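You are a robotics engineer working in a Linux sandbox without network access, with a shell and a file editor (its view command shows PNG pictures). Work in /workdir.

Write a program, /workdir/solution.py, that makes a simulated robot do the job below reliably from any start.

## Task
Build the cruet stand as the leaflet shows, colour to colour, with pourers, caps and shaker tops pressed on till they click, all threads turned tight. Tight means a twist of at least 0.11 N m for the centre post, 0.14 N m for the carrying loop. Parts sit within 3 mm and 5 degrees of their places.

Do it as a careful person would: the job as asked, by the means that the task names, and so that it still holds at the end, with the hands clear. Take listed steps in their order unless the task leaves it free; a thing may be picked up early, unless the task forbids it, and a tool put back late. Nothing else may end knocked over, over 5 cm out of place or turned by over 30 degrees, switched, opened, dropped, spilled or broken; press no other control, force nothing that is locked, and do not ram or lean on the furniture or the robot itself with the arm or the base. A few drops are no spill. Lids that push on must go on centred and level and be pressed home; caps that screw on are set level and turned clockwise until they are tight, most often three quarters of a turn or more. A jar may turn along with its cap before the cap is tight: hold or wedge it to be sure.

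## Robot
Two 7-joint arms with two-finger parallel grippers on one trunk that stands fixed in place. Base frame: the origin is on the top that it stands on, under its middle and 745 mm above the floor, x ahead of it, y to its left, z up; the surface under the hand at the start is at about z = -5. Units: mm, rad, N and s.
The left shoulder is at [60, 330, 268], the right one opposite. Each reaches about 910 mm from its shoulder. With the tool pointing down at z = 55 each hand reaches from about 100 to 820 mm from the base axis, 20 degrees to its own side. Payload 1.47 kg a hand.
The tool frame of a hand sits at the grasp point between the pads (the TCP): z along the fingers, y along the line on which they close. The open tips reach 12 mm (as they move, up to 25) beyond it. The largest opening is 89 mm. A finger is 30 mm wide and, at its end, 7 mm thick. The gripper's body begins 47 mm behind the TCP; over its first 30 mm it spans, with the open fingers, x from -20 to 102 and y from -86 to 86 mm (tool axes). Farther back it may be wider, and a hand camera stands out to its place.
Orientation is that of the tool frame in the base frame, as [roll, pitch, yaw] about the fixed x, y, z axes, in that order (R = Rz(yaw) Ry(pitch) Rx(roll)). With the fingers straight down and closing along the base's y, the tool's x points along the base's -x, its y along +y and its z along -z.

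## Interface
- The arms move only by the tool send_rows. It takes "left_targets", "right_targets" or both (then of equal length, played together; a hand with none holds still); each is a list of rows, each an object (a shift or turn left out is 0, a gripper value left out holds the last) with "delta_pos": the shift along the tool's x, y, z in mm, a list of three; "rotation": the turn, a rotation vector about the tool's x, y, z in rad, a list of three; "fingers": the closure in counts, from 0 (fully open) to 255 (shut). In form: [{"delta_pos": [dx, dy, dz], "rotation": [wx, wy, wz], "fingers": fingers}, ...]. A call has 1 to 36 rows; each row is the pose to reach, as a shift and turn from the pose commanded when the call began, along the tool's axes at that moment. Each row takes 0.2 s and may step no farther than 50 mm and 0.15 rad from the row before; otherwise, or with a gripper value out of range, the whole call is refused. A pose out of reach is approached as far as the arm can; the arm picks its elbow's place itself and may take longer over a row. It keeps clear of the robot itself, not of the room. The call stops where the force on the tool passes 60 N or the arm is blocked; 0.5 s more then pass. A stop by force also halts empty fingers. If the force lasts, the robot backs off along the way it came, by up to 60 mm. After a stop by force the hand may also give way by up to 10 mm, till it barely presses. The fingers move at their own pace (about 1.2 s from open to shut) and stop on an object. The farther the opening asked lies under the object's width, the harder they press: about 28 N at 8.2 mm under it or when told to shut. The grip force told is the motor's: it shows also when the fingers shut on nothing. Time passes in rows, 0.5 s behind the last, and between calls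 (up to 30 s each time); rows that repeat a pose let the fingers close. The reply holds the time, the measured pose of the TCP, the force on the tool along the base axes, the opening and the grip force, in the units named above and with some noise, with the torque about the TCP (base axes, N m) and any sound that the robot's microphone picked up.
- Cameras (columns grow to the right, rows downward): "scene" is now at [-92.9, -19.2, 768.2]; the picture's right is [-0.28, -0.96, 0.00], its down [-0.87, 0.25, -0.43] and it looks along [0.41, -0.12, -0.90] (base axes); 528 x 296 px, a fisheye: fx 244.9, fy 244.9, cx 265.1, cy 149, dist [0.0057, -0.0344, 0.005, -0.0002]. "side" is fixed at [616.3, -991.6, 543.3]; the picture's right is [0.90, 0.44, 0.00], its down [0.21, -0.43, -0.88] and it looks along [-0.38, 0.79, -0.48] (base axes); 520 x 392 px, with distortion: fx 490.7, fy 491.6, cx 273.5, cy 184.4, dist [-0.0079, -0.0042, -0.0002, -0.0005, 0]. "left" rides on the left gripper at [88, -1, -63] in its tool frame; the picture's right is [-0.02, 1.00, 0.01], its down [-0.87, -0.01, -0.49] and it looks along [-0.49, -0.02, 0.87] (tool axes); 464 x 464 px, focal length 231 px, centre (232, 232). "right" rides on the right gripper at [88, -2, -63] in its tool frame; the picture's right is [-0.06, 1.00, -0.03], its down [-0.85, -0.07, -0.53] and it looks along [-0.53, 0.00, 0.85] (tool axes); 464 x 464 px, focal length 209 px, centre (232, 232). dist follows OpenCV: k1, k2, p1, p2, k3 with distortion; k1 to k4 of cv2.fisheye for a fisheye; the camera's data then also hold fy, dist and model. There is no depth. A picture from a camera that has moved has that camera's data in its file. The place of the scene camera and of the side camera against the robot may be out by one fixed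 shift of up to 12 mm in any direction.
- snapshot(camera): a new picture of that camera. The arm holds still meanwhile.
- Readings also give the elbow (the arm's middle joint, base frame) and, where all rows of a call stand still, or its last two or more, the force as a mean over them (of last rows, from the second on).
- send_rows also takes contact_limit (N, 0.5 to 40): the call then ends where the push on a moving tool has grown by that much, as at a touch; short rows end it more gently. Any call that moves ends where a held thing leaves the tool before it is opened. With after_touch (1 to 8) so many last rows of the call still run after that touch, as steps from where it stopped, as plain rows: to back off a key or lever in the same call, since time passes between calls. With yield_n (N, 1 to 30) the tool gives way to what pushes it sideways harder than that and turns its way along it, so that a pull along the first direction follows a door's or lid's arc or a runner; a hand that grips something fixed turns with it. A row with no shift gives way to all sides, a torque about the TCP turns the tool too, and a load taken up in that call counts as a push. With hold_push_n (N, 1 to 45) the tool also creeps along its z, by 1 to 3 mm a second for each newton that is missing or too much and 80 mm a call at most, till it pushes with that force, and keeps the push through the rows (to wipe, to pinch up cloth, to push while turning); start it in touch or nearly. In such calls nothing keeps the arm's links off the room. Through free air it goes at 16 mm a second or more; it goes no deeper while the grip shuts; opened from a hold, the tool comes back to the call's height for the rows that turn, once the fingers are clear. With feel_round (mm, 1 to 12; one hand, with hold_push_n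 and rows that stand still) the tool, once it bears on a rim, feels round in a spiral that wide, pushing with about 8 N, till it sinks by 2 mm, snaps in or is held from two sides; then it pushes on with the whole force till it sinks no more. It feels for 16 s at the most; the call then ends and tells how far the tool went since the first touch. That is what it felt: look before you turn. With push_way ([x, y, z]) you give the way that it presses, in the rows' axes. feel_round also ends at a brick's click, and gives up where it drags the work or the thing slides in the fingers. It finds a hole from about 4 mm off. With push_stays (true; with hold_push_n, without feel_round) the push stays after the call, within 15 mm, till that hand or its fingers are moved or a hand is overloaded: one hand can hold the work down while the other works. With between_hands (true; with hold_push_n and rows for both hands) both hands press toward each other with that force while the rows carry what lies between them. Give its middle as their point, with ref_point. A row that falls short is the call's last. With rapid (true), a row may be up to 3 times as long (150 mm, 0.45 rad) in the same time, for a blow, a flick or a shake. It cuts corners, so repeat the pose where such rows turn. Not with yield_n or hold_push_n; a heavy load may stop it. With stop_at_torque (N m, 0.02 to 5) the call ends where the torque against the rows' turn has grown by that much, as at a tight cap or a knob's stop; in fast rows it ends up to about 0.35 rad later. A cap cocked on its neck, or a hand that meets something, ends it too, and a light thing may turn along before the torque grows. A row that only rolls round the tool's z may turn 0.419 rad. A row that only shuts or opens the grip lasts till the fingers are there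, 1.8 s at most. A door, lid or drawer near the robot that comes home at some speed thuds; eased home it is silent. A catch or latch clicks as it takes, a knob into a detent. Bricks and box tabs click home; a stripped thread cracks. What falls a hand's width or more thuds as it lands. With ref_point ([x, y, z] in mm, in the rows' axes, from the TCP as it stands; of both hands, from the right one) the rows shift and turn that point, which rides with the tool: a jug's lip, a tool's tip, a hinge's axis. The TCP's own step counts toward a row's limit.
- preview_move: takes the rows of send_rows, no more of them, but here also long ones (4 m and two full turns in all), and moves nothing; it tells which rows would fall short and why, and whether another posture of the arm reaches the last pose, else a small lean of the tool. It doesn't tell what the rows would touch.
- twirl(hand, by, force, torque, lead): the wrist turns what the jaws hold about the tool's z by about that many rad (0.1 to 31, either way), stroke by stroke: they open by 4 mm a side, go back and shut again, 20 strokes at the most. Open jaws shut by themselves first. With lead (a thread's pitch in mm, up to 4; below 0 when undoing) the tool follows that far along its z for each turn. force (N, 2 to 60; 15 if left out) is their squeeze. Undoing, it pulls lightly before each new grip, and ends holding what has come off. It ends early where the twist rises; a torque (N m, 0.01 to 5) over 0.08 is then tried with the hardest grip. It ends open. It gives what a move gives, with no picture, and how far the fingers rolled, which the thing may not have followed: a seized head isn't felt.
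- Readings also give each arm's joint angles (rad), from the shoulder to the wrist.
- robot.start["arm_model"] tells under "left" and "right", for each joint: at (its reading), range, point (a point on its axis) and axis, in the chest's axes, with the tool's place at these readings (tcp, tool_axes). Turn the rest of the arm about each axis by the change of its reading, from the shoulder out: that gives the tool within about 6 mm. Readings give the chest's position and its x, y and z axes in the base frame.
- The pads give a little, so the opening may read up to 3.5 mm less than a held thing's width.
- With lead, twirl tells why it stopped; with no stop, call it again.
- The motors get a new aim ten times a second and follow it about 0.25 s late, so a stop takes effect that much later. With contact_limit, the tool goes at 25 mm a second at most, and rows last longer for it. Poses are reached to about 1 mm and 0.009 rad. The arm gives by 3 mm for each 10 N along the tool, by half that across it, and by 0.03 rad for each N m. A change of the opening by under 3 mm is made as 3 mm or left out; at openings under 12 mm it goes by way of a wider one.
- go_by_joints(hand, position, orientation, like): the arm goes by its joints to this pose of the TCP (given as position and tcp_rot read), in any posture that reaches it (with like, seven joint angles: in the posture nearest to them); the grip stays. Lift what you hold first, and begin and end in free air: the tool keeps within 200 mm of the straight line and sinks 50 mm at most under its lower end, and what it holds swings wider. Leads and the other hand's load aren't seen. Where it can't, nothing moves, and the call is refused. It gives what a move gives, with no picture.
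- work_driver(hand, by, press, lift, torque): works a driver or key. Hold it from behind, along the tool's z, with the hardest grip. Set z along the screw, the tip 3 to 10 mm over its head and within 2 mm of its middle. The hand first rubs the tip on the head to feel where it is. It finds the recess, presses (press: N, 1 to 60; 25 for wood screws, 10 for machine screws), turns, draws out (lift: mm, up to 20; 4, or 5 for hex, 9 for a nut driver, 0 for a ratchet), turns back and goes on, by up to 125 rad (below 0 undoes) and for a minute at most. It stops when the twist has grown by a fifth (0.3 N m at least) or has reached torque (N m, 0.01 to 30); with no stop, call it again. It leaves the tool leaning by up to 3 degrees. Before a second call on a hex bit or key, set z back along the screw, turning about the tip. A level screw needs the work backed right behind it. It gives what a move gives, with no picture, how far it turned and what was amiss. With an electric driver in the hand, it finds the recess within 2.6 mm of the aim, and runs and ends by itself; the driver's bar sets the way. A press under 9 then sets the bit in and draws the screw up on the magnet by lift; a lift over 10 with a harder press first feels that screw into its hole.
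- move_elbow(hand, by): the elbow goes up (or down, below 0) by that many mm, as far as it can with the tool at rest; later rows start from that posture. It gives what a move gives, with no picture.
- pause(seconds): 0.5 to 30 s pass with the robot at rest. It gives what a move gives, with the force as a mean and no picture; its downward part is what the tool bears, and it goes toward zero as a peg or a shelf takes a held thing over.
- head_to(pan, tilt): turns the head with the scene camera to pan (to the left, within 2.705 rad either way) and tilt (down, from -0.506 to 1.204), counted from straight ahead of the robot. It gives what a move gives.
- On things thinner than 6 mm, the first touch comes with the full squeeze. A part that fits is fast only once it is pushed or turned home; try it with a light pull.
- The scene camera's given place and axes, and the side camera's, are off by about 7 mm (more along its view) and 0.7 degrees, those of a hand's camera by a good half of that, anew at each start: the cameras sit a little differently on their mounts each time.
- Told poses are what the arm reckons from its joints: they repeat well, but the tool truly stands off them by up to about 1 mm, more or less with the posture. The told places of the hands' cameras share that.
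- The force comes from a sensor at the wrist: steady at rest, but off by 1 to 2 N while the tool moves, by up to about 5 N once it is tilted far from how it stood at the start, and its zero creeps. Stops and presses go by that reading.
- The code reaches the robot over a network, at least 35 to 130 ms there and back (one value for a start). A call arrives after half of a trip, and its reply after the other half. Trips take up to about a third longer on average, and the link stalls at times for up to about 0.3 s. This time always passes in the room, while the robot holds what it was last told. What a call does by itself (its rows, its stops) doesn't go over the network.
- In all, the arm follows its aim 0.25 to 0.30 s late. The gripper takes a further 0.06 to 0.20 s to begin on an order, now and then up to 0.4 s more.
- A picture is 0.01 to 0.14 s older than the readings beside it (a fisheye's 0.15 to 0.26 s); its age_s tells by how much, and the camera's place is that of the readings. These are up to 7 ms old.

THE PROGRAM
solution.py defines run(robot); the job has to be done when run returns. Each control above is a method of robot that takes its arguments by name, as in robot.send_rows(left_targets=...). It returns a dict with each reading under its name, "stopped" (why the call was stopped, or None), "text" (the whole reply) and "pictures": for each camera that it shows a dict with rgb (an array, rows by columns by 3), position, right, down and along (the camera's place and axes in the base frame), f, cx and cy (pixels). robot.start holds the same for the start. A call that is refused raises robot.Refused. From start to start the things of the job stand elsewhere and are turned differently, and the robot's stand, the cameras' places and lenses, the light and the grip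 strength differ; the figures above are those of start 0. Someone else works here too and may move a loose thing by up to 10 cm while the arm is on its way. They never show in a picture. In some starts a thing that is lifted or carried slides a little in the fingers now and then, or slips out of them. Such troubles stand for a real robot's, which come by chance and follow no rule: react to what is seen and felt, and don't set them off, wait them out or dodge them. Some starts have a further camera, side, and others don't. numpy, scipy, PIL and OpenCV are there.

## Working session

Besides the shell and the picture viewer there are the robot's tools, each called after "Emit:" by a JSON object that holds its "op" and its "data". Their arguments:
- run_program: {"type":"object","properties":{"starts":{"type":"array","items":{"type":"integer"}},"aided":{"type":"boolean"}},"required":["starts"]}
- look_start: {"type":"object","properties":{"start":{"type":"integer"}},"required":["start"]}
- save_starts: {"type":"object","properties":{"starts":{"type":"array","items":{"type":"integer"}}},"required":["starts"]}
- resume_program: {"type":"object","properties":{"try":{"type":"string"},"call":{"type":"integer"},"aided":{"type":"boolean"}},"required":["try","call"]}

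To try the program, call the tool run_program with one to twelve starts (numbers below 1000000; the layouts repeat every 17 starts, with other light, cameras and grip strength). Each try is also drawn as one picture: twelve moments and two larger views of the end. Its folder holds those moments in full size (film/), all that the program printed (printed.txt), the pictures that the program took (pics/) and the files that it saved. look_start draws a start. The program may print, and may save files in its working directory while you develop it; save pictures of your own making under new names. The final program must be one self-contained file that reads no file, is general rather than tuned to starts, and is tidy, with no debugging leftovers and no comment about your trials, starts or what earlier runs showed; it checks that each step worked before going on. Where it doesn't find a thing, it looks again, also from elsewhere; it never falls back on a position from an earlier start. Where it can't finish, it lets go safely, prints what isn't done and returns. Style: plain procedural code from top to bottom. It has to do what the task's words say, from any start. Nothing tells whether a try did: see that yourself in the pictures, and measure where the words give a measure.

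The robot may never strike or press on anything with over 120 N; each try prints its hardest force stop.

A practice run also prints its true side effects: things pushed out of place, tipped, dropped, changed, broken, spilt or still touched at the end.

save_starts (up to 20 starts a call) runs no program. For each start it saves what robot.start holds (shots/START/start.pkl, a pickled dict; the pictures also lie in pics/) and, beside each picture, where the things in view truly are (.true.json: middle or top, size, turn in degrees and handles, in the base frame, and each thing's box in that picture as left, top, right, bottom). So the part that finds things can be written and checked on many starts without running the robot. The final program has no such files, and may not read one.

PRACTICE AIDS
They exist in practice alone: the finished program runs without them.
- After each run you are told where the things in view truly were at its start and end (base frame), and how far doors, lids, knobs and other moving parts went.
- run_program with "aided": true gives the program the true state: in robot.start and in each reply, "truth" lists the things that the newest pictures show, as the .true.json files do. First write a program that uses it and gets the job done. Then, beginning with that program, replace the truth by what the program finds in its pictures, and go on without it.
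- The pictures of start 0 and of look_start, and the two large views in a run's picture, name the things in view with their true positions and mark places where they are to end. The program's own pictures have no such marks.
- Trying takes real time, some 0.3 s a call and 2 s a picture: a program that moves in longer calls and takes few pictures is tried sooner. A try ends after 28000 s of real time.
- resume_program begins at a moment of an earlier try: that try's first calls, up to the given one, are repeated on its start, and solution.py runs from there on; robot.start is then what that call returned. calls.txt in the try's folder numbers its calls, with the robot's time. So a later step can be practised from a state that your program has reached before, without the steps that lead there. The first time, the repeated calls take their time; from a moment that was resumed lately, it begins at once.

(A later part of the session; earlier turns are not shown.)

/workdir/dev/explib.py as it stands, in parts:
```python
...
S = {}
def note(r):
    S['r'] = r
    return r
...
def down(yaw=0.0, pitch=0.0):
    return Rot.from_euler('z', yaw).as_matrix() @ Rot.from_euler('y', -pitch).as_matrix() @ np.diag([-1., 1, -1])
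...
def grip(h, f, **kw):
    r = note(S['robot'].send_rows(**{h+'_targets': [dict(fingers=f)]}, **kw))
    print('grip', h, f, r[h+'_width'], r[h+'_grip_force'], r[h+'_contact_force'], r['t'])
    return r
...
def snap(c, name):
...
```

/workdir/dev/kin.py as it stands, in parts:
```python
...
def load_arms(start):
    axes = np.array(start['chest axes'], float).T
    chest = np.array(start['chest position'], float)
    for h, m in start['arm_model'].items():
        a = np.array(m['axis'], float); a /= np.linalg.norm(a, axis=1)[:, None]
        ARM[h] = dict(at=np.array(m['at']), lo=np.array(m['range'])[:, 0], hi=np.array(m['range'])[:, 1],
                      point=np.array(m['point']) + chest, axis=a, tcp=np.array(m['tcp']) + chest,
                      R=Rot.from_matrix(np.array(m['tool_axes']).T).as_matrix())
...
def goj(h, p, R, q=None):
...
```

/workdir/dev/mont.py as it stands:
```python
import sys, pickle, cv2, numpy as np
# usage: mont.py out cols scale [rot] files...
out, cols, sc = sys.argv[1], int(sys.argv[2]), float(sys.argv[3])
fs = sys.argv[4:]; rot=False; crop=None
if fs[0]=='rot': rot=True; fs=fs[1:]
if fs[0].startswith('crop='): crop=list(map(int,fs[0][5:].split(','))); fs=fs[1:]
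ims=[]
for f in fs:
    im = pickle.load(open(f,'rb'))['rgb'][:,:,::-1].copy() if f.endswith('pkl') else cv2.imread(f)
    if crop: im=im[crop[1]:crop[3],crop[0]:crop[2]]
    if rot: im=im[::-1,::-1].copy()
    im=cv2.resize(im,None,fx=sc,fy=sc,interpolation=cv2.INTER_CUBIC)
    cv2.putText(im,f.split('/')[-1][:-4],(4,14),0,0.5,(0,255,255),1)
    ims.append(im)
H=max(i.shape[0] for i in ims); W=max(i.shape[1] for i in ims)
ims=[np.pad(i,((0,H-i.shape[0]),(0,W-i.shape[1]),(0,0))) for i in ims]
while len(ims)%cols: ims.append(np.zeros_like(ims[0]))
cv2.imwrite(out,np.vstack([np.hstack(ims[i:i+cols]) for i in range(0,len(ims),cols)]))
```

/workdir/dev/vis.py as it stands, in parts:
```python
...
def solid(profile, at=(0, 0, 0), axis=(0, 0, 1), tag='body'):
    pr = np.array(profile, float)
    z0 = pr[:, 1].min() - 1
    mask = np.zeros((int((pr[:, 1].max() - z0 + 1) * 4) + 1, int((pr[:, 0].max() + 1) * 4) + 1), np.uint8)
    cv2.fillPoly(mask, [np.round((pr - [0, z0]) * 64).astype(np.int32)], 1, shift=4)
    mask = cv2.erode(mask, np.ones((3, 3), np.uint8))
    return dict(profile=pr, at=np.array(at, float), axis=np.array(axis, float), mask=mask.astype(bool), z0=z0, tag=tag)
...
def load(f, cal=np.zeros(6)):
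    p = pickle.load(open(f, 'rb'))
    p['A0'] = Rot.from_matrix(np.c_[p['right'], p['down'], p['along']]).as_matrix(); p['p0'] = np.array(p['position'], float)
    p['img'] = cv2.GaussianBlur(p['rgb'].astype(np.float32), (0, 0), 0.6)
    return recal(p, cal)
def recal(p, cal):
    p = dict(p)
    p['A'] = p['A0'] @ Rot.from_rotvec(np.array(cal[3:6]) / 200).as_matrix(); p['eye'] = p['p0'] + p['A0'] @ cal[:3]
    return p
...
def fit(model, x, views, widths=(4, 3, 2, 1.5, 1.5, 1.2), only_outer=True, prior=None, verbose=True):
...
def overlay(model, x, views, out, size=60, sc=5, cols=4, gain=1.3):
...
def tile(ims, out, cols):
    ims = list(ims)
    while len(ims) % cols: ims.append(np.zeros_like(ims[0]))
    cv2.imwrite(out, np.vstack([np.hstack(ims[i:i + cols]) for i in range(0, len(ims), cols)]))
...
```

View /tmp/m.png

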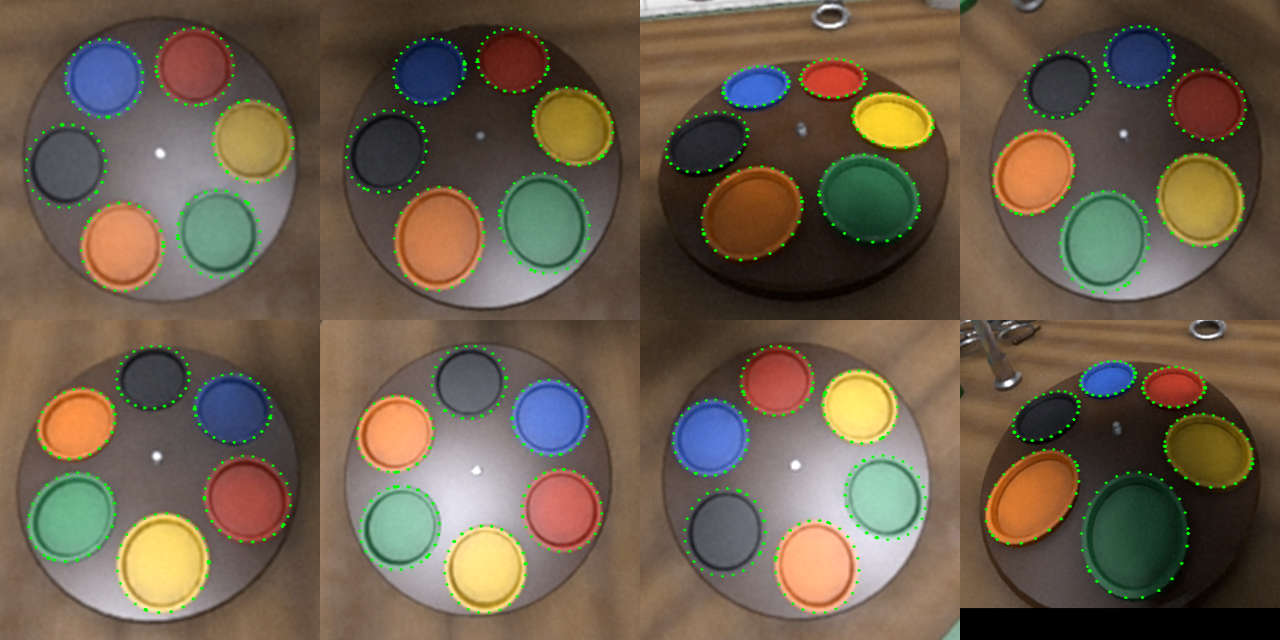

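```bash
cd /workdir
cat > dev/e4.py <<'EOF'
def lookj(h, target, dist, yaw, pitch, name, a=(-0.35, 0, 0.937)):
    R = down(yaw, pitch)
    p = np.asarray(target, float) - R @ np.array(a)*dist - R @ np.array([88, 0, -63.])
    if goj(h, p, R): return snap(h, name)
def run(robot):
    S['robot'] = robot; note(robot.start); load_arms(robot.start)
    pi = np.pi
    goj('right', [400,-300,300], down(pi)); goj('left', [400,300,300], down(pi))
    h='right'
    for d in ([0,0,0],[0,0,0],[0,0,0],[0.3,0,0],[0.3,0,0],[0.3,0,0],[0,0,0],[-1,0,0],[0,0,10],[0,0,-10],[0,0,10],[0,0,-10],[0,0,10],[0,0,0]):
        r = note(robot.send_rows(right_targets=[dict(delta_pos=d)]))
        print(d, r['right_position'], r['right_tcp_rot'], r['right_contact_force'])
    r = robot.pause(seconds=2); print('pause', r['right_position'], r['right_tcp_rot'])
    r = robot.pause(seconds=2); print('pause', r['right_position'], r['right_tcp_rot'])
    for f in (50,100,150,175,200,225,255,0): grip(h,f)
    B=[285.4,-157,20]
    k=0
    for h, y0 in (('right', pi+0.6), ('left', pi-1.1)):
        for yaw, pitch, dist, a in ((0,0,300,(-.35,0,.94)),(0,0,300,(0.05,0,1)),(0,0,330,(-.1,.5,.87)),(0,0,330,(-.1,-.5,.87)),(0,0,380,(-.45,.45,.77)),(0,0,380,(-.45,-.45,.77)),(0,0,420,(-.75,0,.66)),
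                              (1.5,0,300,(-.35,0,.94)),(2.7,0,300,(-.35,0,.94)),(-1.5,0,300,(-.35,0,.94)),(-2.7,0,300,(-.35,0,.94)),(0,0.4,330,(-.35,0,.94)),(0,-0.7,330,(-.35,0,.94)),(0,-0.3,450,(-.35,0,.94))):
            lookj(h, B, dist, y0+yaw, pitch, 'c%s%02d' % (h, k%14), a); k+=1
        goj(h, [400, 300 if h=='left' else -300, 300], down(pi))
    goj('left', [400,100,250], down(pi))
    lookj('right', [400,100,320], 260, pi/2, pi/2-0.36, 'hand0')
    goj('left', [400,100,250], down(pi/2)); snap('right','hand1')
    grip('left',175); snap('right','hand2'); snap('left','own175'); grip('left',0)
    goj('right', [400,-300,300], down(pi))
    for i,(p,yaw,pitch) in enumerate((([300,400,300],pi/2,0.2),([500,420,300],pi/2,0.2),([400,300,400],pi/2,0.2))):
        if goj('left', p, down(yaw,pitch)): snap('left','wall%d'%i)
EOF
cat dev/explib.py dev/kin.py dev/e4.py > solution.py
```

```text
(no output)
```

Emit:
{"op": "run_program", "data": {"starts": [0,17,34]}}

```text
start 0: the program ran to its end; ended at 116 s after 92 calls; force stops 0; side effects: none; picture: runs/007_start0/film.png
truly, at the start (base frame, mm): ring plate middle [413.0, 128.0, 17.0], turned -36.0 degrees; wooden sleeve middle [365.0, -325.0, 48.0], turned 89.0 degrees; soy cruet middle [495.0, -334.0, 54.0], turned -63.0 degrees; vinegar cruet middle [370.0, -596.0, 54.0], turned -5.0 degrees; chilli cruet middle [286.0, 279.0, 54.0], turned -12.0 degrees; sesame cruet middle [419.0, -445.0, 54.0], turned -16.0 degrees; pepper shaker middle [294.0, 144.0, 42.0], turned 29.0 degrees; spice shaker middle [519.0, -486.0, 42.0], turned 120.0 degrees; centre post middle [318.0, -8.0, 75.0], turned -154.0 degrees; carrying loop middle [470.0, -197.0, 12.0], turned -103.0 degrees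; black pourer middle [236.0, -595.0, 16.0], turned -125.0 degrees; black spout cap middle [101.0, 128.0, 5.0], turned -81.0 degrees; blue pourer middle [240.0, 105.0, 16.0], turned 180.0 degrees; blue spout cap middle [144.0, -606.0, 4.0], turned 154.0 degrees; red pourer middle [271.0, -379.0, 16.0], turned 69.0 degrees; red spout cap middle [147.0, 275.0, 13.0], turned 70.0 degrees
truly, at the end (base frame, mm): ring plate middle [413.0, 128.0, 17.0], turned -36.0 degrees; wooden sleeve middle [365.0, -325.0, 48.0], turned 89.0 degrees; soy cruet middle [495.0, -334.0, 54.0], turned -63.0 degrees; vinegar cruet middle [370.0, -596.0, 54.0], turned -5.0 degrees; chilli cruet middle [286.0, 279.0, 54.0], turned -12.0 degrees; sesame cruet middle [419.0, -445.0, 54.0], turned -16.0 degrees; pepper shaker middle [294.0, 144.0, 42.0], turned 29.0 degrees; spice shaker middle [519.0, -486.0, 42.0], turned 120.0 degrees; centre post middle [318.0, -8.0, 75.0], turned -154.0 degrees; carrying loop middle [470.0, -197.0, 12.0], turned -103.0 degrees; black pourer middle [236.0, -595.0, 16.0], turned -125.0 degrees; black spout cap middle [101.0, 128.0, 5.0], turned -81.0 degrees; blue pourer middle [240.0, 105.0, 16.0], turned 180.0 degrees; blue spout cap middle [144.0, -606.0, 4.0], turned 154.0 degrees; red pourer middle [271.0, -379.0, 16.0], turned 69.0 degrees; red spout cap middle [147.0, 275.0, 13.0], turned 70.0 degrees
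v 0.74 err [ 0.4  0.6 -0. ] 0.0046 fk [-0.5 -0.3 -0.3] None 2.6 1.6 []
refused [ 171. -309.  250.] [ 1.34  0.67  0.11  1.04 -0.07  1.44  0.33] it found no way there; nothing moved 0.1
no ik [ 388.36631956 -359.30407073  234.2       ]
goj left [ 301. -150.  239.] [ 0.92  0.22  0.21  1.74 -0.05  1.19  1.54] dq 0.031 trav 1.75 err [-0.3  0.2  0.6] 0.0029 fk [-0.7  0.4 -0.8] None 3.0 1.8 []
goj left [ 285. -140.  239.] [ 0.94  0.17  0.2   1.81 -0.04  1.17  2.75] dq 0.003 trav 1.21 err [ 0.1  0.5 -0.1] 0.0029 fk [-0.1  0.2 -0.5] None 2.4 1.5 []
goj left [ 271. -166.  239.] [ 0.99  0.23  0.2   1.73 -0.05  1.19 -1.4 ] dq 0.051 trav 4.15 err [-0.1 -0.   0.3] 0.004 fk [-0.   0.3  0. ] None 5.5 3.5 []
goj left [ 272. -147.  239.] [ 0.95  0.17  0.22  1.81 -0.04  1.17 -2.62] dq 0.062 trav 1.23 err [ 0.  -0.2 -0.6] 0.002 fk [-0.1  0.2 -0.1] None 3.0 1.8 []
no ik [ 340.5542908  -265.36492549  236.9772733 ]
goj left [223. -34. 227.] [ 1.09 -0.61  0.07  2.91 -0.02  0.14  0.09] dq 0.034 trav 2.7 err [0.3 0.4 0. ] 0.0025 fk [-0.4 -0.  -0.1] None 4.0 2.5 []
goj left [ 267. -121.  384.] [ 0.89 -0.18  0.23  1.87  0.04  1.14  0.01] dq 0.002 trav 1.04 err [ 0.  -0.1 -0.1] 0.0029 fk [-0.7  0.2 -0.5] None 2.0 1.4 []
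goj left [400 300 300] [ 0.07 -0.47  0.02  2.28  0.01  1.33  0.08] dq 0.006 trav 0.82 err [-0.1  1.  -0.5] 0.0034 fk [ 0.  -0.1 -0.1] None 1.9 1.3 []
goj left [400 100 250] [ 0.5  -0.21  0.09  2.2   0.02  1.15  0.58] dq 0.016 trav 0.5 err [-0.2 -0.4 -0.1] 0.0036 fk [ 0.1  0.6 -0.4] None 1.6 1.1 []
goj right [400. -70. 381.] [ 0.34 -0.44 -0.16  2.41  1.24  1.23  1.25] dq 0.015 trav 1.23 err [ 0.1 -0.4  0.1] 0.0036 fk [ 0.4 -0.3 -0.1] None 2.2 1.5 []
goj left [400 100 250] [ 0.48 -0.21  0.11  2.2   0.02  1.15 -1.  ] dq 0.056 trav 1.57 err [-0.1  0.  -0.3] 0.004 fk [0.4 0.4 0.2] None 2.6 1.6 []
grip left 175 28.1 0.0 [0.3, 0.2, 0.1] 105.9
grip left 0 88.7 0.1 [0.4, -0.1, 0.0] 107.6
goj right [ 400 -300  300] [ 0.07 -0.47  0.01  2.28  0.01  1.33  0.08] dq 0.003 trav 1.23 err [ 0.4 -0.3  0.5] 0.0043 fk [ 0.1 -0.   0.1] None 2.2 1.4 []
goj left [300 400 300] [-0.08 -0.84 -0.01  2.53 -0.21  1.44 -1.63] dq 0.007 trav 0.65 err [-0.3  0.5 -0.8] 0.0062 fk [ 0.3 -0.1  0.4] None 1.5 1.0 []
goj left [500 420 300] [-0.1  -0.12 -0.01  1.99 -0.21  1.27 -1.61] dq 0.035 trav 0.73 err [-1.1  0.4  0.4] 0.0022 fk [-0.2 -0.1 -0.3] None 2.5 1.5 []
goj left [400 300 400] [ 0.13 -0.41  0.08  1.95 -0.17  1.64 -1.38] dq 0.008 trav 0.37 err [0.3 0.6 0. ] 0.0028 fk [-0.4  0.  -0.2] None 2.2 1.2 []

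start 17: the program ran to its end; ended at 123 s after 92 calls; force stops 0; side effects: none; picture: runs/007_start17/film.png
truly, at the start (base frame, mm): ring plate middle [413.0, 128.0, 17.0], turned -36.0 degrees; wooden sleeve middle [365.0, -325.0, 48.0], turned 89.0 degrees; soy cruet middle [495.0, -334.0, 54.0], turned -63.0 degrees; vinegar cruet middle [370.0, -596.0, 54.0], turned -5.0 degrees; chilli cruet middle [286.0, 279.0, 54.0], turned -12.0 degrees; sesame cruet middle [419.0, -445.0, 54.0], turned -16.0 degrees; pepper shaker middle [294.0, 144.0, 42.0], turned 29.0 degrees; spice shaker middle [519.0, -486.0, 42.0], turned 120.0 degrees; centre post middle [318.0, -8.0, 75.0], turned -154.0 degrees; carrying loop middle [470.0, -197.0, 12.0], turned -103.0 degrees; black pourer middle [236.0, -595.0, 16.0], turned -126.0 degrees; blue pourer middle [240.0, 105.0, 16.0], turned 178.0 degrees; blue spout cap middle [134.0, -601.0, 4.0], turned 138.0 degrees; red pourer middle [271.0, -379.0, 16.0], turned 70.0 degrees; yellow pourer middle [238.0, 9.0, 16.0], turned -148.0 degrees; yellow spout cap middle [200.0, -317.0, 13.0], turned -158.0 degrees
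truly, at the end (base frame, mm): ring plate middle [413.0, 128.0, 17.0], turned -36.0 degrees; wooden sleeve middle [365.0, -325.0, 48.0], turned 89.0 degrees; soy cruet middle [495.0, -334.0, 54.0], turned -63.0 degrees; vinegar cruet middle [370.0, -596.0, 54.0], turned -5.0 degrees; chilli cruet middle [286.0, 279.0, 54.0], turned -12.0 degrees; sesame cruet middle [419.0, -445.0, 54.0], turned -16.0 degrees; pepper shaker middle [294.0, 144.0, 42.0], turned 29.0 degrees; spice shaker middle [519.0, -486.0, 42.0], turned 120.0 degrees; centre post middle [318.0, -8.0, 75.0], turned -154.0 degrees; carrying loop middle [470.0, -197.0, 12.0], turned -103.0 degrees; black pourer middle [236.0, -595.0, 16.0], turned -126.0 degrees; black spout cap middle [101.0, 128.0, 5.0], turned -81.0 degrees; blue pourer middle [240.0, 105.0, 16.0], turned 178.0 degrees; blue spout cap middle [134.0, -601.0, 4.0], turned 138.0 degrees; red pourer middle [271.0, -379.0, 16.0], turned 70.0 degrees; red spout cap middle [147.0, 275.0, 13.0], turned 70.0 degrees
err [-0.3  0.1 -0.6] 0.0026 fk [ 1.   0.8 -0.2] None 2.7 1.6 []
refused [ 171. -309.  250.] [ 1.34  0.67  0.11  1.04 -0.07  1.44  0.33] it found no way there; nothing moved 0.1
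no ik [ 388.36631956 -359.30407073  234.2       ]
goj left [ 301. -150.  239.] [ 0.92  0.22  0.21  1.74 -0.05  1.19  1.54] dq 0.005 trav 1.74 err [-0.4  0.3  0.3] 0.0046 fk [ 0.6  0.1 -0.6] None 3.1 1.7 []
goj left [ 285. -140.  239.] [ 0.93  0.17  0.2   1.81 -0.04  1.17  2.75] dq 0.072 trav 1.21 err [-0.2  0.5  0. ] 0.0042 fk [ 0.2 -0.7  0.1] None 2.4 1.4 []
goj left [ 271. -166.  239.] [ 0.99  0.23  0.2   1.73 -0.05  1.19 -1.4 ] dq 0.05 trav 4.14 err [ 0.2 -0.4  0. ] 0.0019 fk [-1.  -0.4  0.3] None 5.6 3.3 []
goj left [ 272. -147.  239.] [ 0.95  0.17  0.22  1.81 -0.04  1.17 -2.62] dq 0.066 trav 1.23 err [-0.1 -0.  -0.1] 0.0016 fk [ 0.2 -0.3  0. ] None 2.3 1.4 []
no ik [ 340.5542908  -265.36492549  236.9772733 ]
goj left [223. -34. 227.] [ 1.1  -0.61  0.07  2.91 -0.02  0.14  0.09] dq 0.024 trav 2.7 err [ 0.4  0.2 -0.2] 0.0032 fk [-0.  -0.3 -0. ] None 4.0 2.4 []
goj left [ 267. -121.  384.] [ 0.89 -0.18  0.23  1.87  0.04  1.14  0.01] dq 0.005 trav 1.04 err [-0.2  0.4 -0.1] 0.0056 fk [ 0.4 -0.2  0.7] None 2.2 1.4 []
goj left [400 300 300] [ 0.07 -0.47  0.01  2.28  0.01  1.33  0.08] dq 0.006 trav 0.82 err [ 0.7 -1.3  0.4] 0.0032 fk [ 0.7 -0.   0.3] None 2.6 1.6 []
goj left [400 100 250] [ 0.5  -0.21  0.09  2.2   0.02  1.15  0.58] dq 0.021 trav 0.49 err [ 0.1 -2.3  0.6] 0.0056 fk [ 0.6 -0.2  0.3] None 1.4 1.0 []
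goj right [400. -70. 381.] [ 0.34 -0.44 -0.16  2.41  1.24  1.23  1.25] dq 0.02 trav 1.23 err [0.3 0.3 0.3] 0.0057 fk [-0.   0.3 -0.1] None 2.3 1.7 []
goj left [400 100 250] [ 0.48 -0.21  0.11  2.2   0.02  1.15 -1.  ] dq 0.043 trav 1.58 err [ 0.4 -0.3 -0.1] 0.0041 fk [-0.1 -0.3  0.2] None 3.5 2.0 []
grip left 175 28.1 0.0 [-0.1, 0.1, -0.2] 112.1
grip left 0 88.9 0.1 [0.0, 0.2, -0.3] 114.0
goj right [ 400 -300  300] [ 0.07 -0.47  0.02  2.28  0.01  1.33  0.08] dq 0.008 trav 1.23 err [ 0.  -0.3  0.7] 0.0016 fk [ 0.  -0.2 -0.4] None 2.2 1.3 []
goj left [300 400 300] [-0.08 -0.84 -0.01  2.53 -0.21  1.44 -1.63] dq 0.009 trav 0.64 err [-0.9  0.6  0. ] 0.0103 fk [ 0.3 -0.3 -0.1] None 1.6 1.1 []
goj left [500 420 300] [-0.1  -0.12 -0.01  1.99 -0.21  1.27 -1.61] dq 0.035 trav 0.73 err [-0.9  0.6 -0.1] 0.0019 fk [ 0.1 -0.1 -0.3] None 2.5 1.4 []
goj left [400 300 400] [ 0.13 -0.41  0.07  1.95 -0.17  1.64 -1.38] dq 0.004 trav 0.37 err [0.3 0.5 0.3] 0.0019 fk [ 0.2 -0.8 -0.7] None 2.2 1.2 []

start 34: the program ran to its end; ended at 120 s after 92 calls; force stops 0; side effects: none; picture: runs/007_start34/film.png
truly, at the start (base frame, mm): ring plate middle [413.0, 128.0, 17.0], turned -37.0 degrees; wooden sleeve middle [365.0, -325.0, 48.0], turned 89.0 degrees; soy cruet middle [495.0, -334.0, 54.0], turned -63.0 degrees; vinegar cruet middle [370.0, -596.0, 54.0], turned -5.0 degrees; chilli cruet middle [286.0, 279.0, 54.0], turned -12.0 degrees; sesame cruet middle [419.0, -445.0, 54.0], turned -16.0 degrees; pepper shaker middle [294.0, 144.0, 42.0], turned 29.0 degrees; spice shaker middle [519.0, -486.0, 42.0], turned 120.0 degrees; centre post middle [318.0, -8.0, 75.0], turned -154.0 degrees; carrying loop middle [470.0, -197.0, 12.0], turned -103.0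 degrees; black pourer middle [236.0, -594.0, 16.0], turned -125.0 degrees; blue pourer middle [240.0, 106.0, 16.0], turned 178.0 degrees; blue spout cap middle [127.0, -599.0, 4.0], turned -35.0 degrees; red pourer middle [271.0, -379.0, 16.0], turned 70.0 degrees; red spout cap middle [147.0, 275.0, 13.0], turned 70.0 degrees; yellow pourer middle [238.0, 9.0, 16.0], turned -149.0 degrees
truly, at the end (base frame, mm): ring plate middle [413.0, 128.0, 17.0], turned -37.0 degrees; wooden sleeve middle [365.0, -325.0, 48.0], turned 89.0 degrees; soy cruet middle [495.0, -334.0, 54.0], turned -63.0 degrees; vinegar cruet middle [370.0, -596.0, 54.0], turned -5.0 degrees; chilli cruet middle [286.0, 279.0, 54.0], turned -12.0 degrees; sesame cruet middle [419.0, -445.0, 54.0], turned -16.0 degrees; pepper shaker middle [294.0, 144.0, 42.0], turned 29.0 degrees; spice shaker middle [519.0, -486.0, 42.0], turned 120.0 degrees; centre post middle [318.0, -8.0, 75.0], turned -154.0 degrees; carrying loop middle [470.0, -197.0, 12.0], turned -103.0 degrees; black pourer middle [236.0, -594.0, 16.0], turned -125.0 degrees; black spout cap middle [101.0, 128.0, 5.0], turned -81.0 degrees; blue pourer middle [240.0, 106.0, 16.0], turned 178.0 degrees; blue spout cap middle [127.0, -599.0, 4.0], turned -35.0 degrees; red pourer middle [271.0, -379.0, 16.0], turned 70.0 degrees; red spout cap middle [147.0, 275.0, 13.0], turned 70.0 degrees
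rav 0.74 err [-0.5  0.   0.2] 0.0037 fk [-0.3 -0.2  0.4] None 2.6 1.4 []
refused [ 171. -309.  250.] [ 1.34  0.67  0.11  1.04 -0.07  1.44  0.33] it found no way there; nothing moved 0.1
no ik [ 388.36631956 -359.30407073  234.2       ]
goj left [ 301. -150.  239.] [ 0.92  0.22  0.21  1.74 -0.05  1.19  1.54] dq 0.037 trav 1.75 err [-0.4  0.7  0. ] 0.0026 fk [ 0.5 -0.1 -0.1] None 3.0 1.7 []
goj left [ 285. -140.  239.] [ 0.93  0.17  0.21  1.81 -0.04  1.17  2.75] dq 0.022 trav 1.22 err [-0.5  0.9  0.1] 0.0023 fk [-0.2 -0.5  0.3] None 2.2 1.4 []
goj left [ 271. -166.  239.] [ 0.99  0.23  0.2   1.73 -0.05  1.19 -1.4 ] dq 0.02 trav 4.15 err [0.4 0.5 0.4] 0.0032 fk [-0.7 -0.3 -0.8] None 5.5 3.4 []
goj left [ 272. -147.  239.] [ 0.95  0.17  0.22  1.81 -0.04  1.17 -2.62] dq 0.119 trav 1.22 err [0.6 0.6 0.2] 0.0026 fk [-0.2  0.1 -0.3] None 2.3 1.4 []
no ik [ 340.5542908  -265.36492549  236.9772733 ]
goj left [223. -34. 227.] [ 1.1  -0.61  0.07  2.91 -0.02  0.14  0.09] dq 0.006 trav 2.69 err [-0.   0.4  0.1] 0.0041 fk [-0.3 -0.3 -0.2] None 3.9 2.4 []
goj left [ 267. -121.  384.] [ 0.89 -0.18  0.23  1.87  0.04  1.14  0.01] dq 0.015 trav 1.04 err [0.  0.2 0.5] 0.0024 fk [ 0.1 -0.5  0.2] None 2.1 1.3 []
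goj left [400 300 300] [ 0.07 -0.47  0.01  2.28  0.01  1.33  0.08] dq 0.005 trav 0.84 err [ 0.3 -1.4 -0.2] 0.0059 fk [ 0.3 -0.   0.2] None 2.6 1.6 []
goj left [400 100 250] [ 0.5  -0.21  0.09  2.2   0.02  1.15  0.58] dq 0.021 trav 0.49 err [-0.2  1.3  0.3] 0.0026 fk [ 0.3 -0.1 -0.2] None 2.1 1.4 []
goj right [400. -70. 381.] [ 0.35 -0.44 -0.16  2.41  1.24  1.23  1.25] dq 0.019 trav 1.23 err [0.9 0.4 0.2] 0.0019 fk [-0.7  0.3 -1. ] None 2.2 1.5 []
goj left [400 100 250] [ 0.48 -0.21  0.11  2.2   0.02  1.15 -1.  ] dq 0.058 trav 1.57 err [-0.2  0.   0.2] 0.0024 fk [-0.5  0.1 -0.7] None 3.5 2.2 []
grip left 175 27.5 0.0 [0.2, -0.3, -0.2] 109.3
grip left 0 88.4 0.1 [0.3, -0.3, 0.1] 111.3
goj right [ 400 -300  300] [ 0.07 -0.47  0.02  2.28  0.01  1.33  0.08] dq 0.007 trav 1.23 err [ 0.2 -0.3 -0.2] 0.0052 fk [-0.1 -0.1 -0.6] None 2.4 1.4 []
goj left [300 400 300] [-0.08 -0.84 -0.01  2.53 -0.21  1.45 -1.63] dq 0.01 trav 0.65 err [ 0.4 -0.8  0.4] 0.0063 fk [ 0.2 -0.3 -0.3] None 2.2 1.5 []
goj left [500 420 300] [-0.1  -0.12 -0.01  1.99 -0.21  1.27 -1.61] dq 0.04 trav 0.72 err [ 1.1 -0.8  0.2] 0.0038 fk [-0.6 -0.1 -1.3] None 1.8 1.0 []
goj left [400 300 400] [ 0.13 -0.41  0.07  1.95 -0.17  1.64 -1.38] dq 0.011 trav 0.37 err [0.9 0.2 0.1] 0.0012 fk [-0.4  0.1 -0.6] None 2.0 1.2 []
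```

```bash
cd /workdir; ls runs; cat $(ls -d runs/*start0 | tail -1)/printed.txt | cut -c1-160 | head -27; d=$(ls -d runs/*start0 | tail -1); python3 dev/mont.py /tmp/m.png 4 0.85 rot $d/hand?.pkl $d/own175.pkl $d/wall?.pkl
```

```text
003_start0
005_start0
006_start0
007_start0
007_start17
007_start34
goj right [ 400 -300  300] [ 0.07 -0.47  0.01  2.28  0.01  1.33  0.08] dq 0.004 trav 2.53 err [ 0.1 -0.4  0.3] 0.0041 fk [ 0.   0.8 -0.5] None 3.7 2.3 []
goj left [400 300 300] [ 0.07 -0.47  0.02  2.28  0.01  1.33  0.08] dq 0.022 trav 2.8 err [ 0.   0.4 -0.3] 0.0043 fk [-0.5  0.1 -0.2] None 3.9 2.5 []
[0, 0, 0] [400.2, -300.3, 300.3] [-3.138, 0.0, 0.003] [0.2, -0.4, 0.0]
[0, 0, 0] [400.2, -300.3, 300.3] [-3.138, 0.0, 0.003] [0.3, -0.3, 0.2]
[0, 0, 0] [400.2, -300.3, 300.4] [-3.138, 0.0, 0.003] [0.1, -0.4, 0.1]
[0.3, 0, 0] [400.2, -300.3, 300.4] [-3.138, 0.0, 0.003] [0.2, -0.3, 0.0]
[0.3, 0, 0] [400.2, -300.3, 300.4] [-3.138, 0.0, 0.003] [0.0, -0.4, 0.0]
[0.3, 0, 0] [400.2, -300.3, 300.4] [-3.138, 0.0, 0.003] [0.2, -0.3, 0.0]
[0, 0, 0] [400.2, -300.3, 300.3] [-3.138, 0.0, 0.003] [0.1, -0.5, -0.1]
[-1, 0, 0] [400.2, -300.3, 300.4] [-3.138, 0.0, 0.003] [0.2, -0.4, -0.1]
[0, 0, 10] [399.8, -299.8, 290.1] [-3.138, 0.0, 0.003] [0.2, 0.0, 0.2]
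[0, 0, -10] [399.7, -300.1, 299.5] [-3.138, 0.0, 0.003] [0.4, 0.0, 0.1]
[0, 0, 10] [399.9, -300.0, 289.6] [-3.138, 0.0, 0.003] [0.0, -0.1, -0.1]
[0, 0, -10] [399.5, -300.2, 299.4] [-3.138, -0.002, 0.003] [0.4, -0.3, 0.1]
[0, 0, 10] [399.7, -299.9, 289.7] [-3.138, 0.0, 0.003] [0.5, -0.2, 0.1]
[0, 0, 0] [399.8, -299.9, 290.1] [-3.138, 0.0, 0.003] [0.5, -0.1, 0.1]
pause [399.8, -299.9, 290.1] [-3.138, 0.0, 0.003]
pause [399.8, -299.9, 290.1] [-3.138, 0.0, 0.003]
grip right 50 72.0 0.0 [0.5, -0.1, 0.1] 25.2
grip right 100 54.0 0.0 [0.5, -0.1, 0.1] 26.4
grip right 150 36.7 0.0 [0.6, -0.2, 0.1] 27.6
grip right 175 28.1 0.0 [0.5, -0.2, 0.0] 28.8
grip right 200 18.7 0.1 [0.6, -0.3, 0.1] 30.2
grip right 225 10.8 0.0 [0.6, -0.2, 0.1] 31.4
grip right 255 0.0 22.9 [0.7, -0.1, 0.2] 32.6
grip right 0 88.7 0.1 [0.6, -0.1, 0.0] 34.6
goj right [ 299. -147.  239.] [ 0.56 -0.6   0.08  2.55  0.05  1.2   0.01] dq 0.012 trav 0.49 err [-0.1  0.6 -0.2] 0.0057 fk [0.1 0.4 0.4] None 1.5 1.0 []
```

View /tmp/m.png

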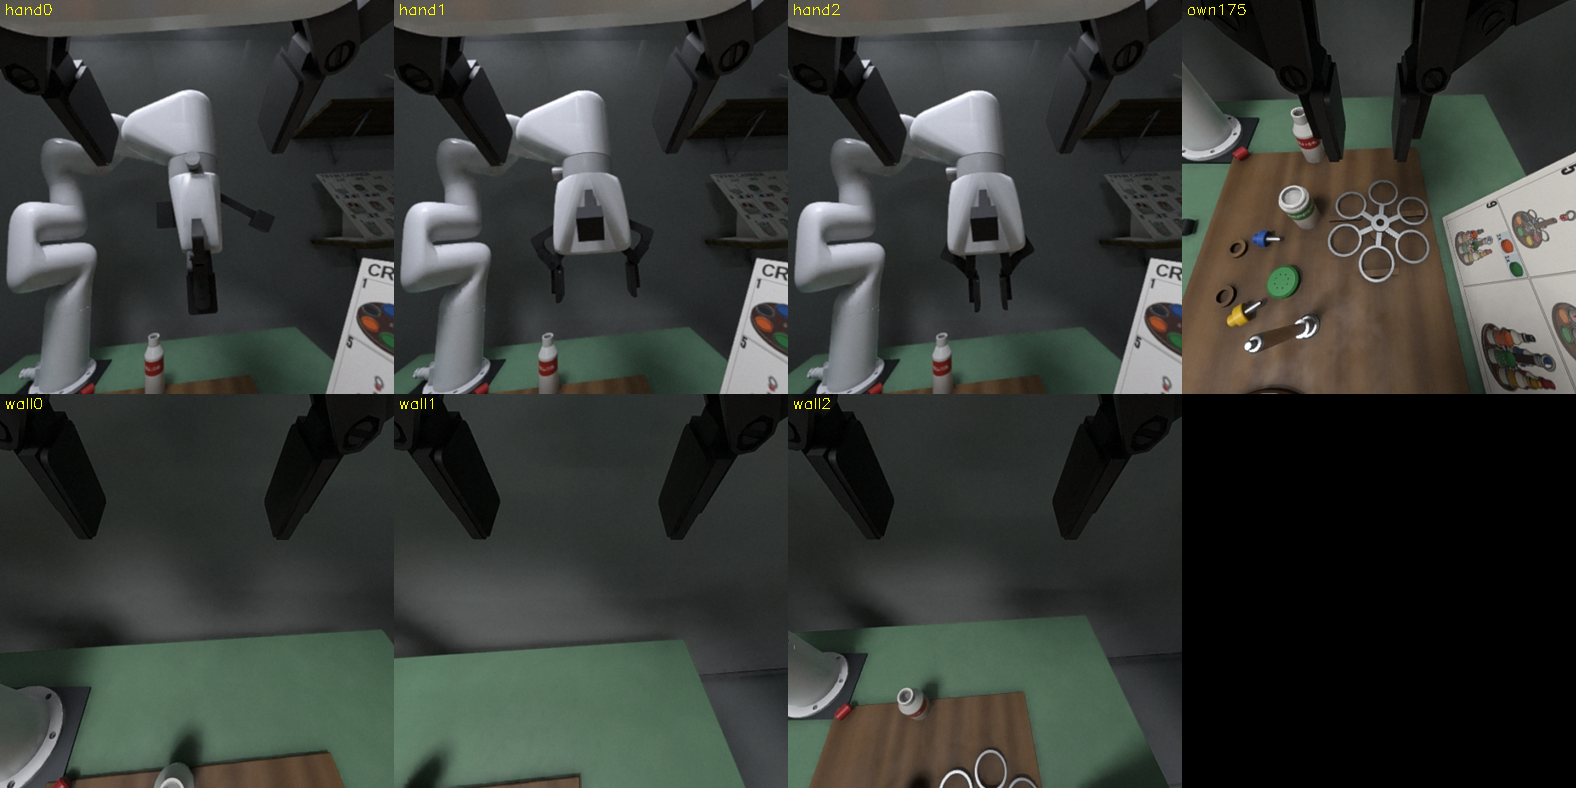

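```bash
cd /workdir
cat > dev/g2.py <<'EOF'
from vis import *
import vis, glob
def project(v, X):
    d = (X - v['eye']) @ v['A']; u = d[..., :2] / d[..., 2:]
    return u * (1 + v.get('k', 0)*(u*u).sum(-1, keepdims=True)) * v['f'] + [v['cx'] - 0.5, v['cy'] - 0.5]
vis.project = project
def model(x, v):
    R, rw, hw = x[4:7]
    shape = [solid([(0,-1),(rw-hw,-1),(rw,0),(0,0)], at=(R*np.cos(a), R*np.sin(a), 0)) for a in np.arange(6)*np.pi/3]
    v = recal(v, x[7:13]); v['f'] = v['f'] + x[13]; v['cx'] += x[14]; v['cy'] += x[15]; v['k'] = x[16]/100
    return v, shape, x[:3], Rot.from_euler('z', x[3]/57.3).as_matrix()
for s in (0,17,34):
  for h in ('right','left'):
    V = [load(f) for f in sorted(glob.glob(f'../runs/007_start{s}/c{h}*.pkl'))]
    print(s,h,V[0]['f'],V[0]['cx'], [k for k in V[0] if k in ('dist','fy')], np.round((V[0]['p0']-V[0]['tcp'])@V[0]['R'],1), np.round(V[0]['along']@V[0]['R'],3))
    x = [285.4,-157,19.8,33.6,60.3,25.4,1,0,0,0,0,0,0,0,0,0,0]
    x = fit(model, x, V, widths=(6,4,2,1.5), prior=[30]*6+[.001]+[30]*6+[0.001]*4)
    x = fit(model, x, V, widths=(2,1.5), prior=[30]*6+[.001]+[30]*6+[10]*4)
EOF
cd dev; time python3 g2.py | grep -v "^   sd" ; 
```

```text
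0 right 209.1 232.0 [] [ 87.5  -0.7 -62.5] [-0.531 -0.004  0.847]
x [ 285.71 -157.35   20.47   33.38   59.99   25.54    1.     -1.07    1.98    1.17    0.85    0.29    0.3     0.      0.     -0.     -0.  ] 
x [ 285.72 -157.34   20.55   33.37   60.03   25.55    1.     -0.63    1.54   -2.73   -0.39    0.39    0.26    2.64    0.43    0.98   -0.13] 
0 left 230.6 232.0 [] [ 87.1  -0.6 -64.2] [-0.485 -0.021  0.874]
x [ 286.67 -156.59   18.94   33.35   60.05   24.31    1.     -1.76    1.88    2.48    1.54   -1.58   -0.47    0.     -0.      0.      0.  ] 
x [ 286.57 -156.5    18.74   33.46   59.97   24.22    1.     -2.72    2.44   -4.82    0.28   -0.91   -0.33    5.24    0.07    1.93    0.7 ] 
17 right 220.7 232.0 [] [ 91.9   4.3 -66.4] [-0.577 -0.044  0.815]
x [ 286.25 -157.12   19.86   33.4    60.07   24.88    1.     -1.95   -2.17    2.22   -0.68    1.2    -1.44    0.     -0.     -0.     -0.  ] 
x [ 286.12 -157.07   19.68   33.47   60.08   25.14    1.     -2.69   -3.28    1.71   -0.79    1.44   -1.33    0.79   -0.18   -0.34    0.03] 
17 left 243.7 232.0 [] [ 84.9   6.9 -64.3] [-0.564  0.058  0.824]
x [ 286.98 -156.38   17.97   33.62   60.06   23.95    1.     -3.72   -2.33    3.36    0.89    0.41   -0.15    0.      0.     -0.      0.  ] 
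x [ 286.86 -156.52   17.37   33.78   59.99   23.87    1.     -4.2    -0.98   -5.64    0.18    2.23   -0.37    6.74    1.88    2.06    1.44] 
34 right 243.3 232.0 [] [ 92.2   5.7 -61.3] [-0.496 -0.048  0.867]
x [ 285.57 -156.98   19.62   33.47   59.96   25.6     1.      0.94   -0.47    2.35    0.47    1.2     1.03    0.      0.     -0.     -0.  ] 
x [ 285.58 -156.96   19.6    33.46   59.96   25.59    1.      1.16   -0.56    1.82    0.01    1.18    1.01    0.57    0.15    0.53   -0.19] 
34 left 212.9 232.0 [] [ 87.5   3.4 -63.1] [-0.494 -0.001  0.87 ]
x [ 285.06 -157.03   20.38   33.57   60.04   25.71    1.     -1.28   -1.57    2.84   -1.25   -0.72    0.09    0.     -0.     -0.     -0.  ] 
x [ 285.09 -157.04   20.17   33.55   60.04   25.72    1.     -1.7    -2.05    2.98   -1.87   -1.38    0.1     0.15   -1.03    0.4    -0.45] 
real	0m19.440s
user	0m18.089s
sys	0m0.147s
```

```bash
cd /workdir/dev; cat > g3.py <<'EOF'
from vis import *
import glob
def model(x, v):
    shape = [solid([(0,-x[5]),(x[4]-x[6],-x[5]),(x[4],0),(0,0)], at=(60*np.cos(a), 60*np.sin(a), 0)) for a in np.arange(6)*np.pi/3]
    return recal(v, x[7:13]), shape, x[:3], Rot.from_euler('z', x[3]/57.3).as_matrix()
ims=[]
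for s,h in ((17,'left'),(34,'left')):
    V = [load(f) for f in sorted(glob.glob(f'../runs/007_start{s}/c{h}*.pkl'))]
    x = [285.4,-157,19.8,33.6,25.5,1,1,0,0,0,0,0,0]
    x = fit(model, x, V, widths=(6,4,2,1.5), prior=[30]*4+[.001]*3+[30]*6)
    ims+=overlay(model,x,[V[0],V[2],V[-2]],None,size=80,sc=5)
tile(ims,'/tmp/m.png',3)
EOF
python3 g3.py; python3 mont.py /tmp/m2.png 2 3 rot crop=120,0,370,220 ../runs/005_start0/b7.pkl ../runs/005_start0/b2.pkl
```

```text
x [ 286.58 -156.79   20.74   33.5    25.5     1.      1.     -3.24   -2.08    0.86    0.78   -0.04   -0.07] 
   sd [0.04 0.04 0.17 0.04 0.   0.   0.   0.25 0.3  0.17 0.17 0.14 0.11] res 0.353 [0.4, 0.82, 0.57, 0.28, 0.4, 0.33, 0.31, 0.31, 0.24, 0.63]
x [ 285.06 -156.97   20.6    33.56   25.5     1.      1.     -1.49   -1.38    3.09   -1.14   -0.59    0.16] 
   sd [0.05 0.05 0.22 0.05 0.   0.   0.   0.26 0.34 0.21 0.2  0.15 0.12] res 0.265 [0.29, 0.35, 0.21, 0.28, 0.28, 0.31, 0.25, 0.26, 0.26, 0.37]
```

View /tmp/m.png

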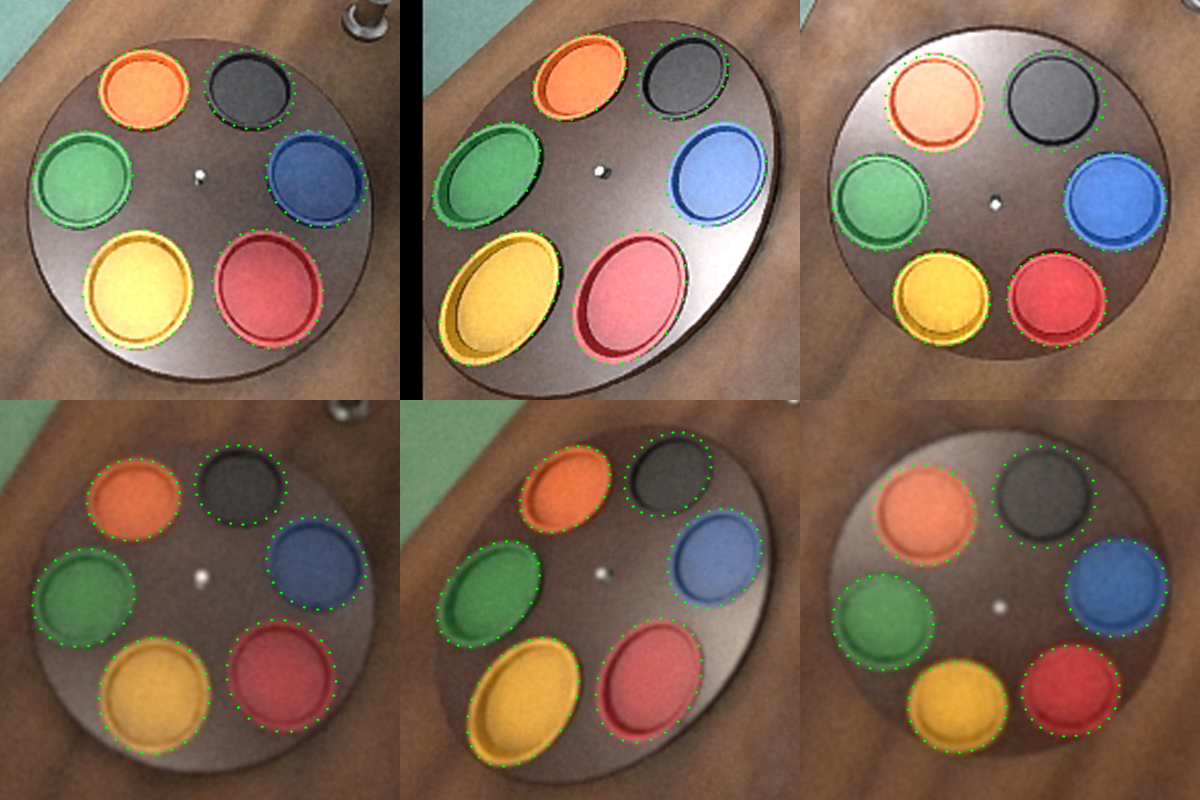

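View /tmp/m2.png

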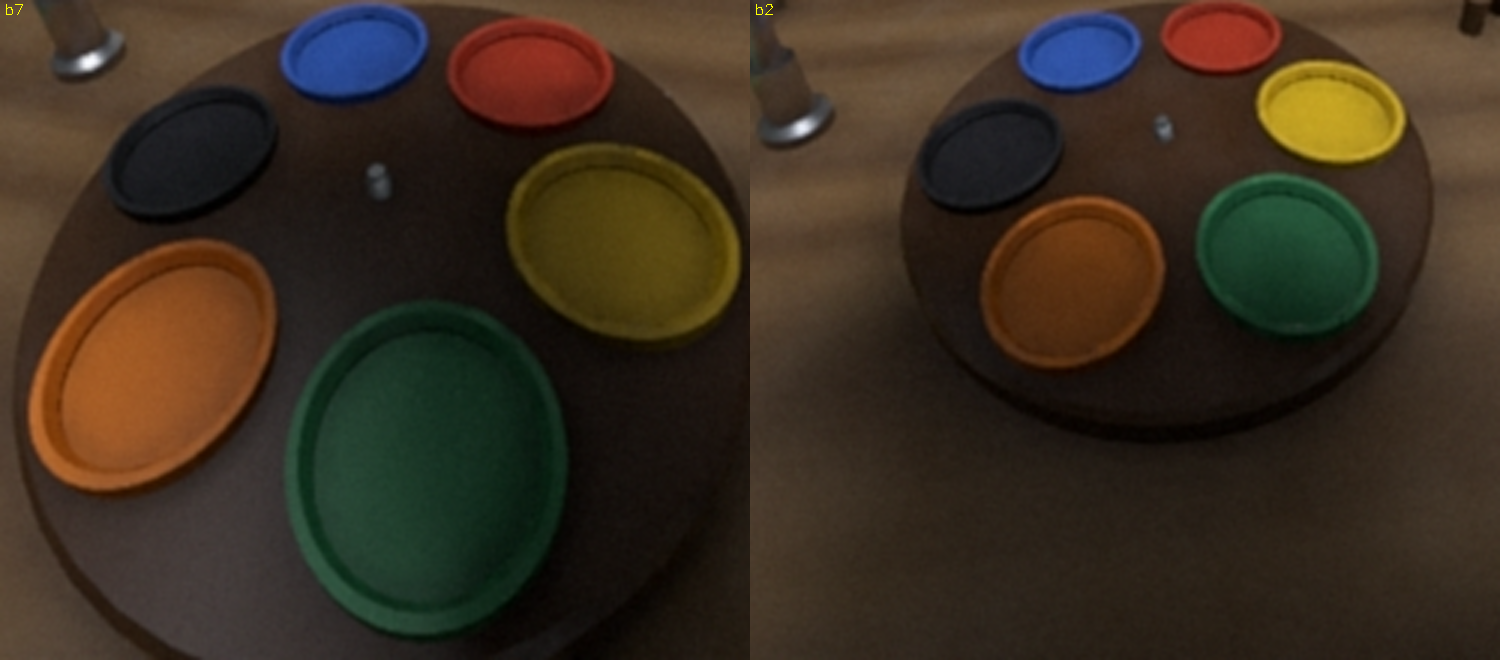

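```bash
cd /workdir/dev; cat > g3.py <<'EOF'
from vis import *
import glob,sys
def chroma(v,al,mode):
    im=cv2.GaussianBlur(v['rgb'].astype(np.float32),(0,0),0.7)
    L=im.mean(2,keepdims=True)
    v['img']=((im-L)*(1 if mode==0 else 120/(L+40))+al*L).astype(np.float32); return v
def model(x, v):
    shape = [solid([(0,-x[5]),(x[4],-x[5]),(x[4],0),(0,0)], at=(60*np.cos(a), 60*np.sin(a), 0)) for a in np.array([0,2,3,4,5])*np.pi/3]
    v=recal(v, x[7:13]); v['f']+=x[6]
    return v, shape, x[:3], Rot.from_euler('z', x[3]/57.3).as_matrix()
for mode in (0,1):
 for s in (0,17,34):
  for h in ('right','left'):
    V = [chroma(load(f),0.1,mode) for f in sorted(glob.glob(f'../runs/007_start{s}/c{h}*.pkl'))]
    x = [285.4,-157,20.8,33.6,25.5,3,0,0,0,0,0,0,0]
    x = fit(model, x, V, widths=(6,4,2,1.5), prior=[30]*6+[0.001]+[30]*6,verbose=False)
    x2 = fit(model, x, V, widths=(1.5,), prior=[30]*13,verbose=False)
    print(s,h,np.round(x,2),np.round(x2[6],2))
EOF
python3 g3.py
```

```text
0 right [ 285.72 -157.3    20.03   33.4    25.52    0.58    0.     -0.84    2.08    1.18    0.9     0.16    0.23] 0.65
0 left [ 285.79 -157.36   20.14   33.52   25.32    0.62    0.     -2.38    2.57    2.52    2.05   -1.01   -1.03] 0.39
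17 right [ 286.05 -157.1    19.86   33.46   25.21    0.32    0.     -2.39   -2.2     2.66   -0.49    1.41   -1.39] 0.49
17 left [ 286.5  -156.74   20.32   33.57   25.2     0.56    0.     -3.78   -2.48    1.7     0.63    0.28   -0.01] 0.77
34 right [ 285.61 -156.96   19.2    33.48   25.58    0.68   -0.      0.93   -0.07    2.36    0.72    1.21    1.02] -0.42
34 left [ 285.07 -157.01   19.67   33.56   25.58    0.8     0.     -1.27   -1.94    3.09   -1.43   -0.75    0.14] 0.53
0 right [ 285.82 -157.25   18.04   33.37   26.02    0.72    0.     -0.81    0.44    1.35    0.02    0.15    0.21] 0.4
0 left [ 286.02 -157.24   16.53   33.57   25.25    0.04    0.     -1.87    2.63    2.76    2.11   -1.29   -1.1 ] 0.73
17 right [ 286.05 -157.2    17.38   33.49   25.24    0.09    0.     -1.91   -1.05    2.28   -0.15    1.25   -1.55] 0.4
17 left [ 286.65 -156.72   15.63   33.75   24.96    0.19    0.     -3.1    -2.78    2.65    0.62    0.05   -0.54] 1.51
34 right [ 285.69 -156.96   17.48   33.47   26.14    1.13   -0.      0.9    -1.54    2.84    0.04    1.24    1.07] -0.92
34 left [ 285.15 -156.99   18.7    33.56   26.02    1.26    0.     -1.96   -2.89    2.9    -2.     -0.36    0.47] 0.31
```

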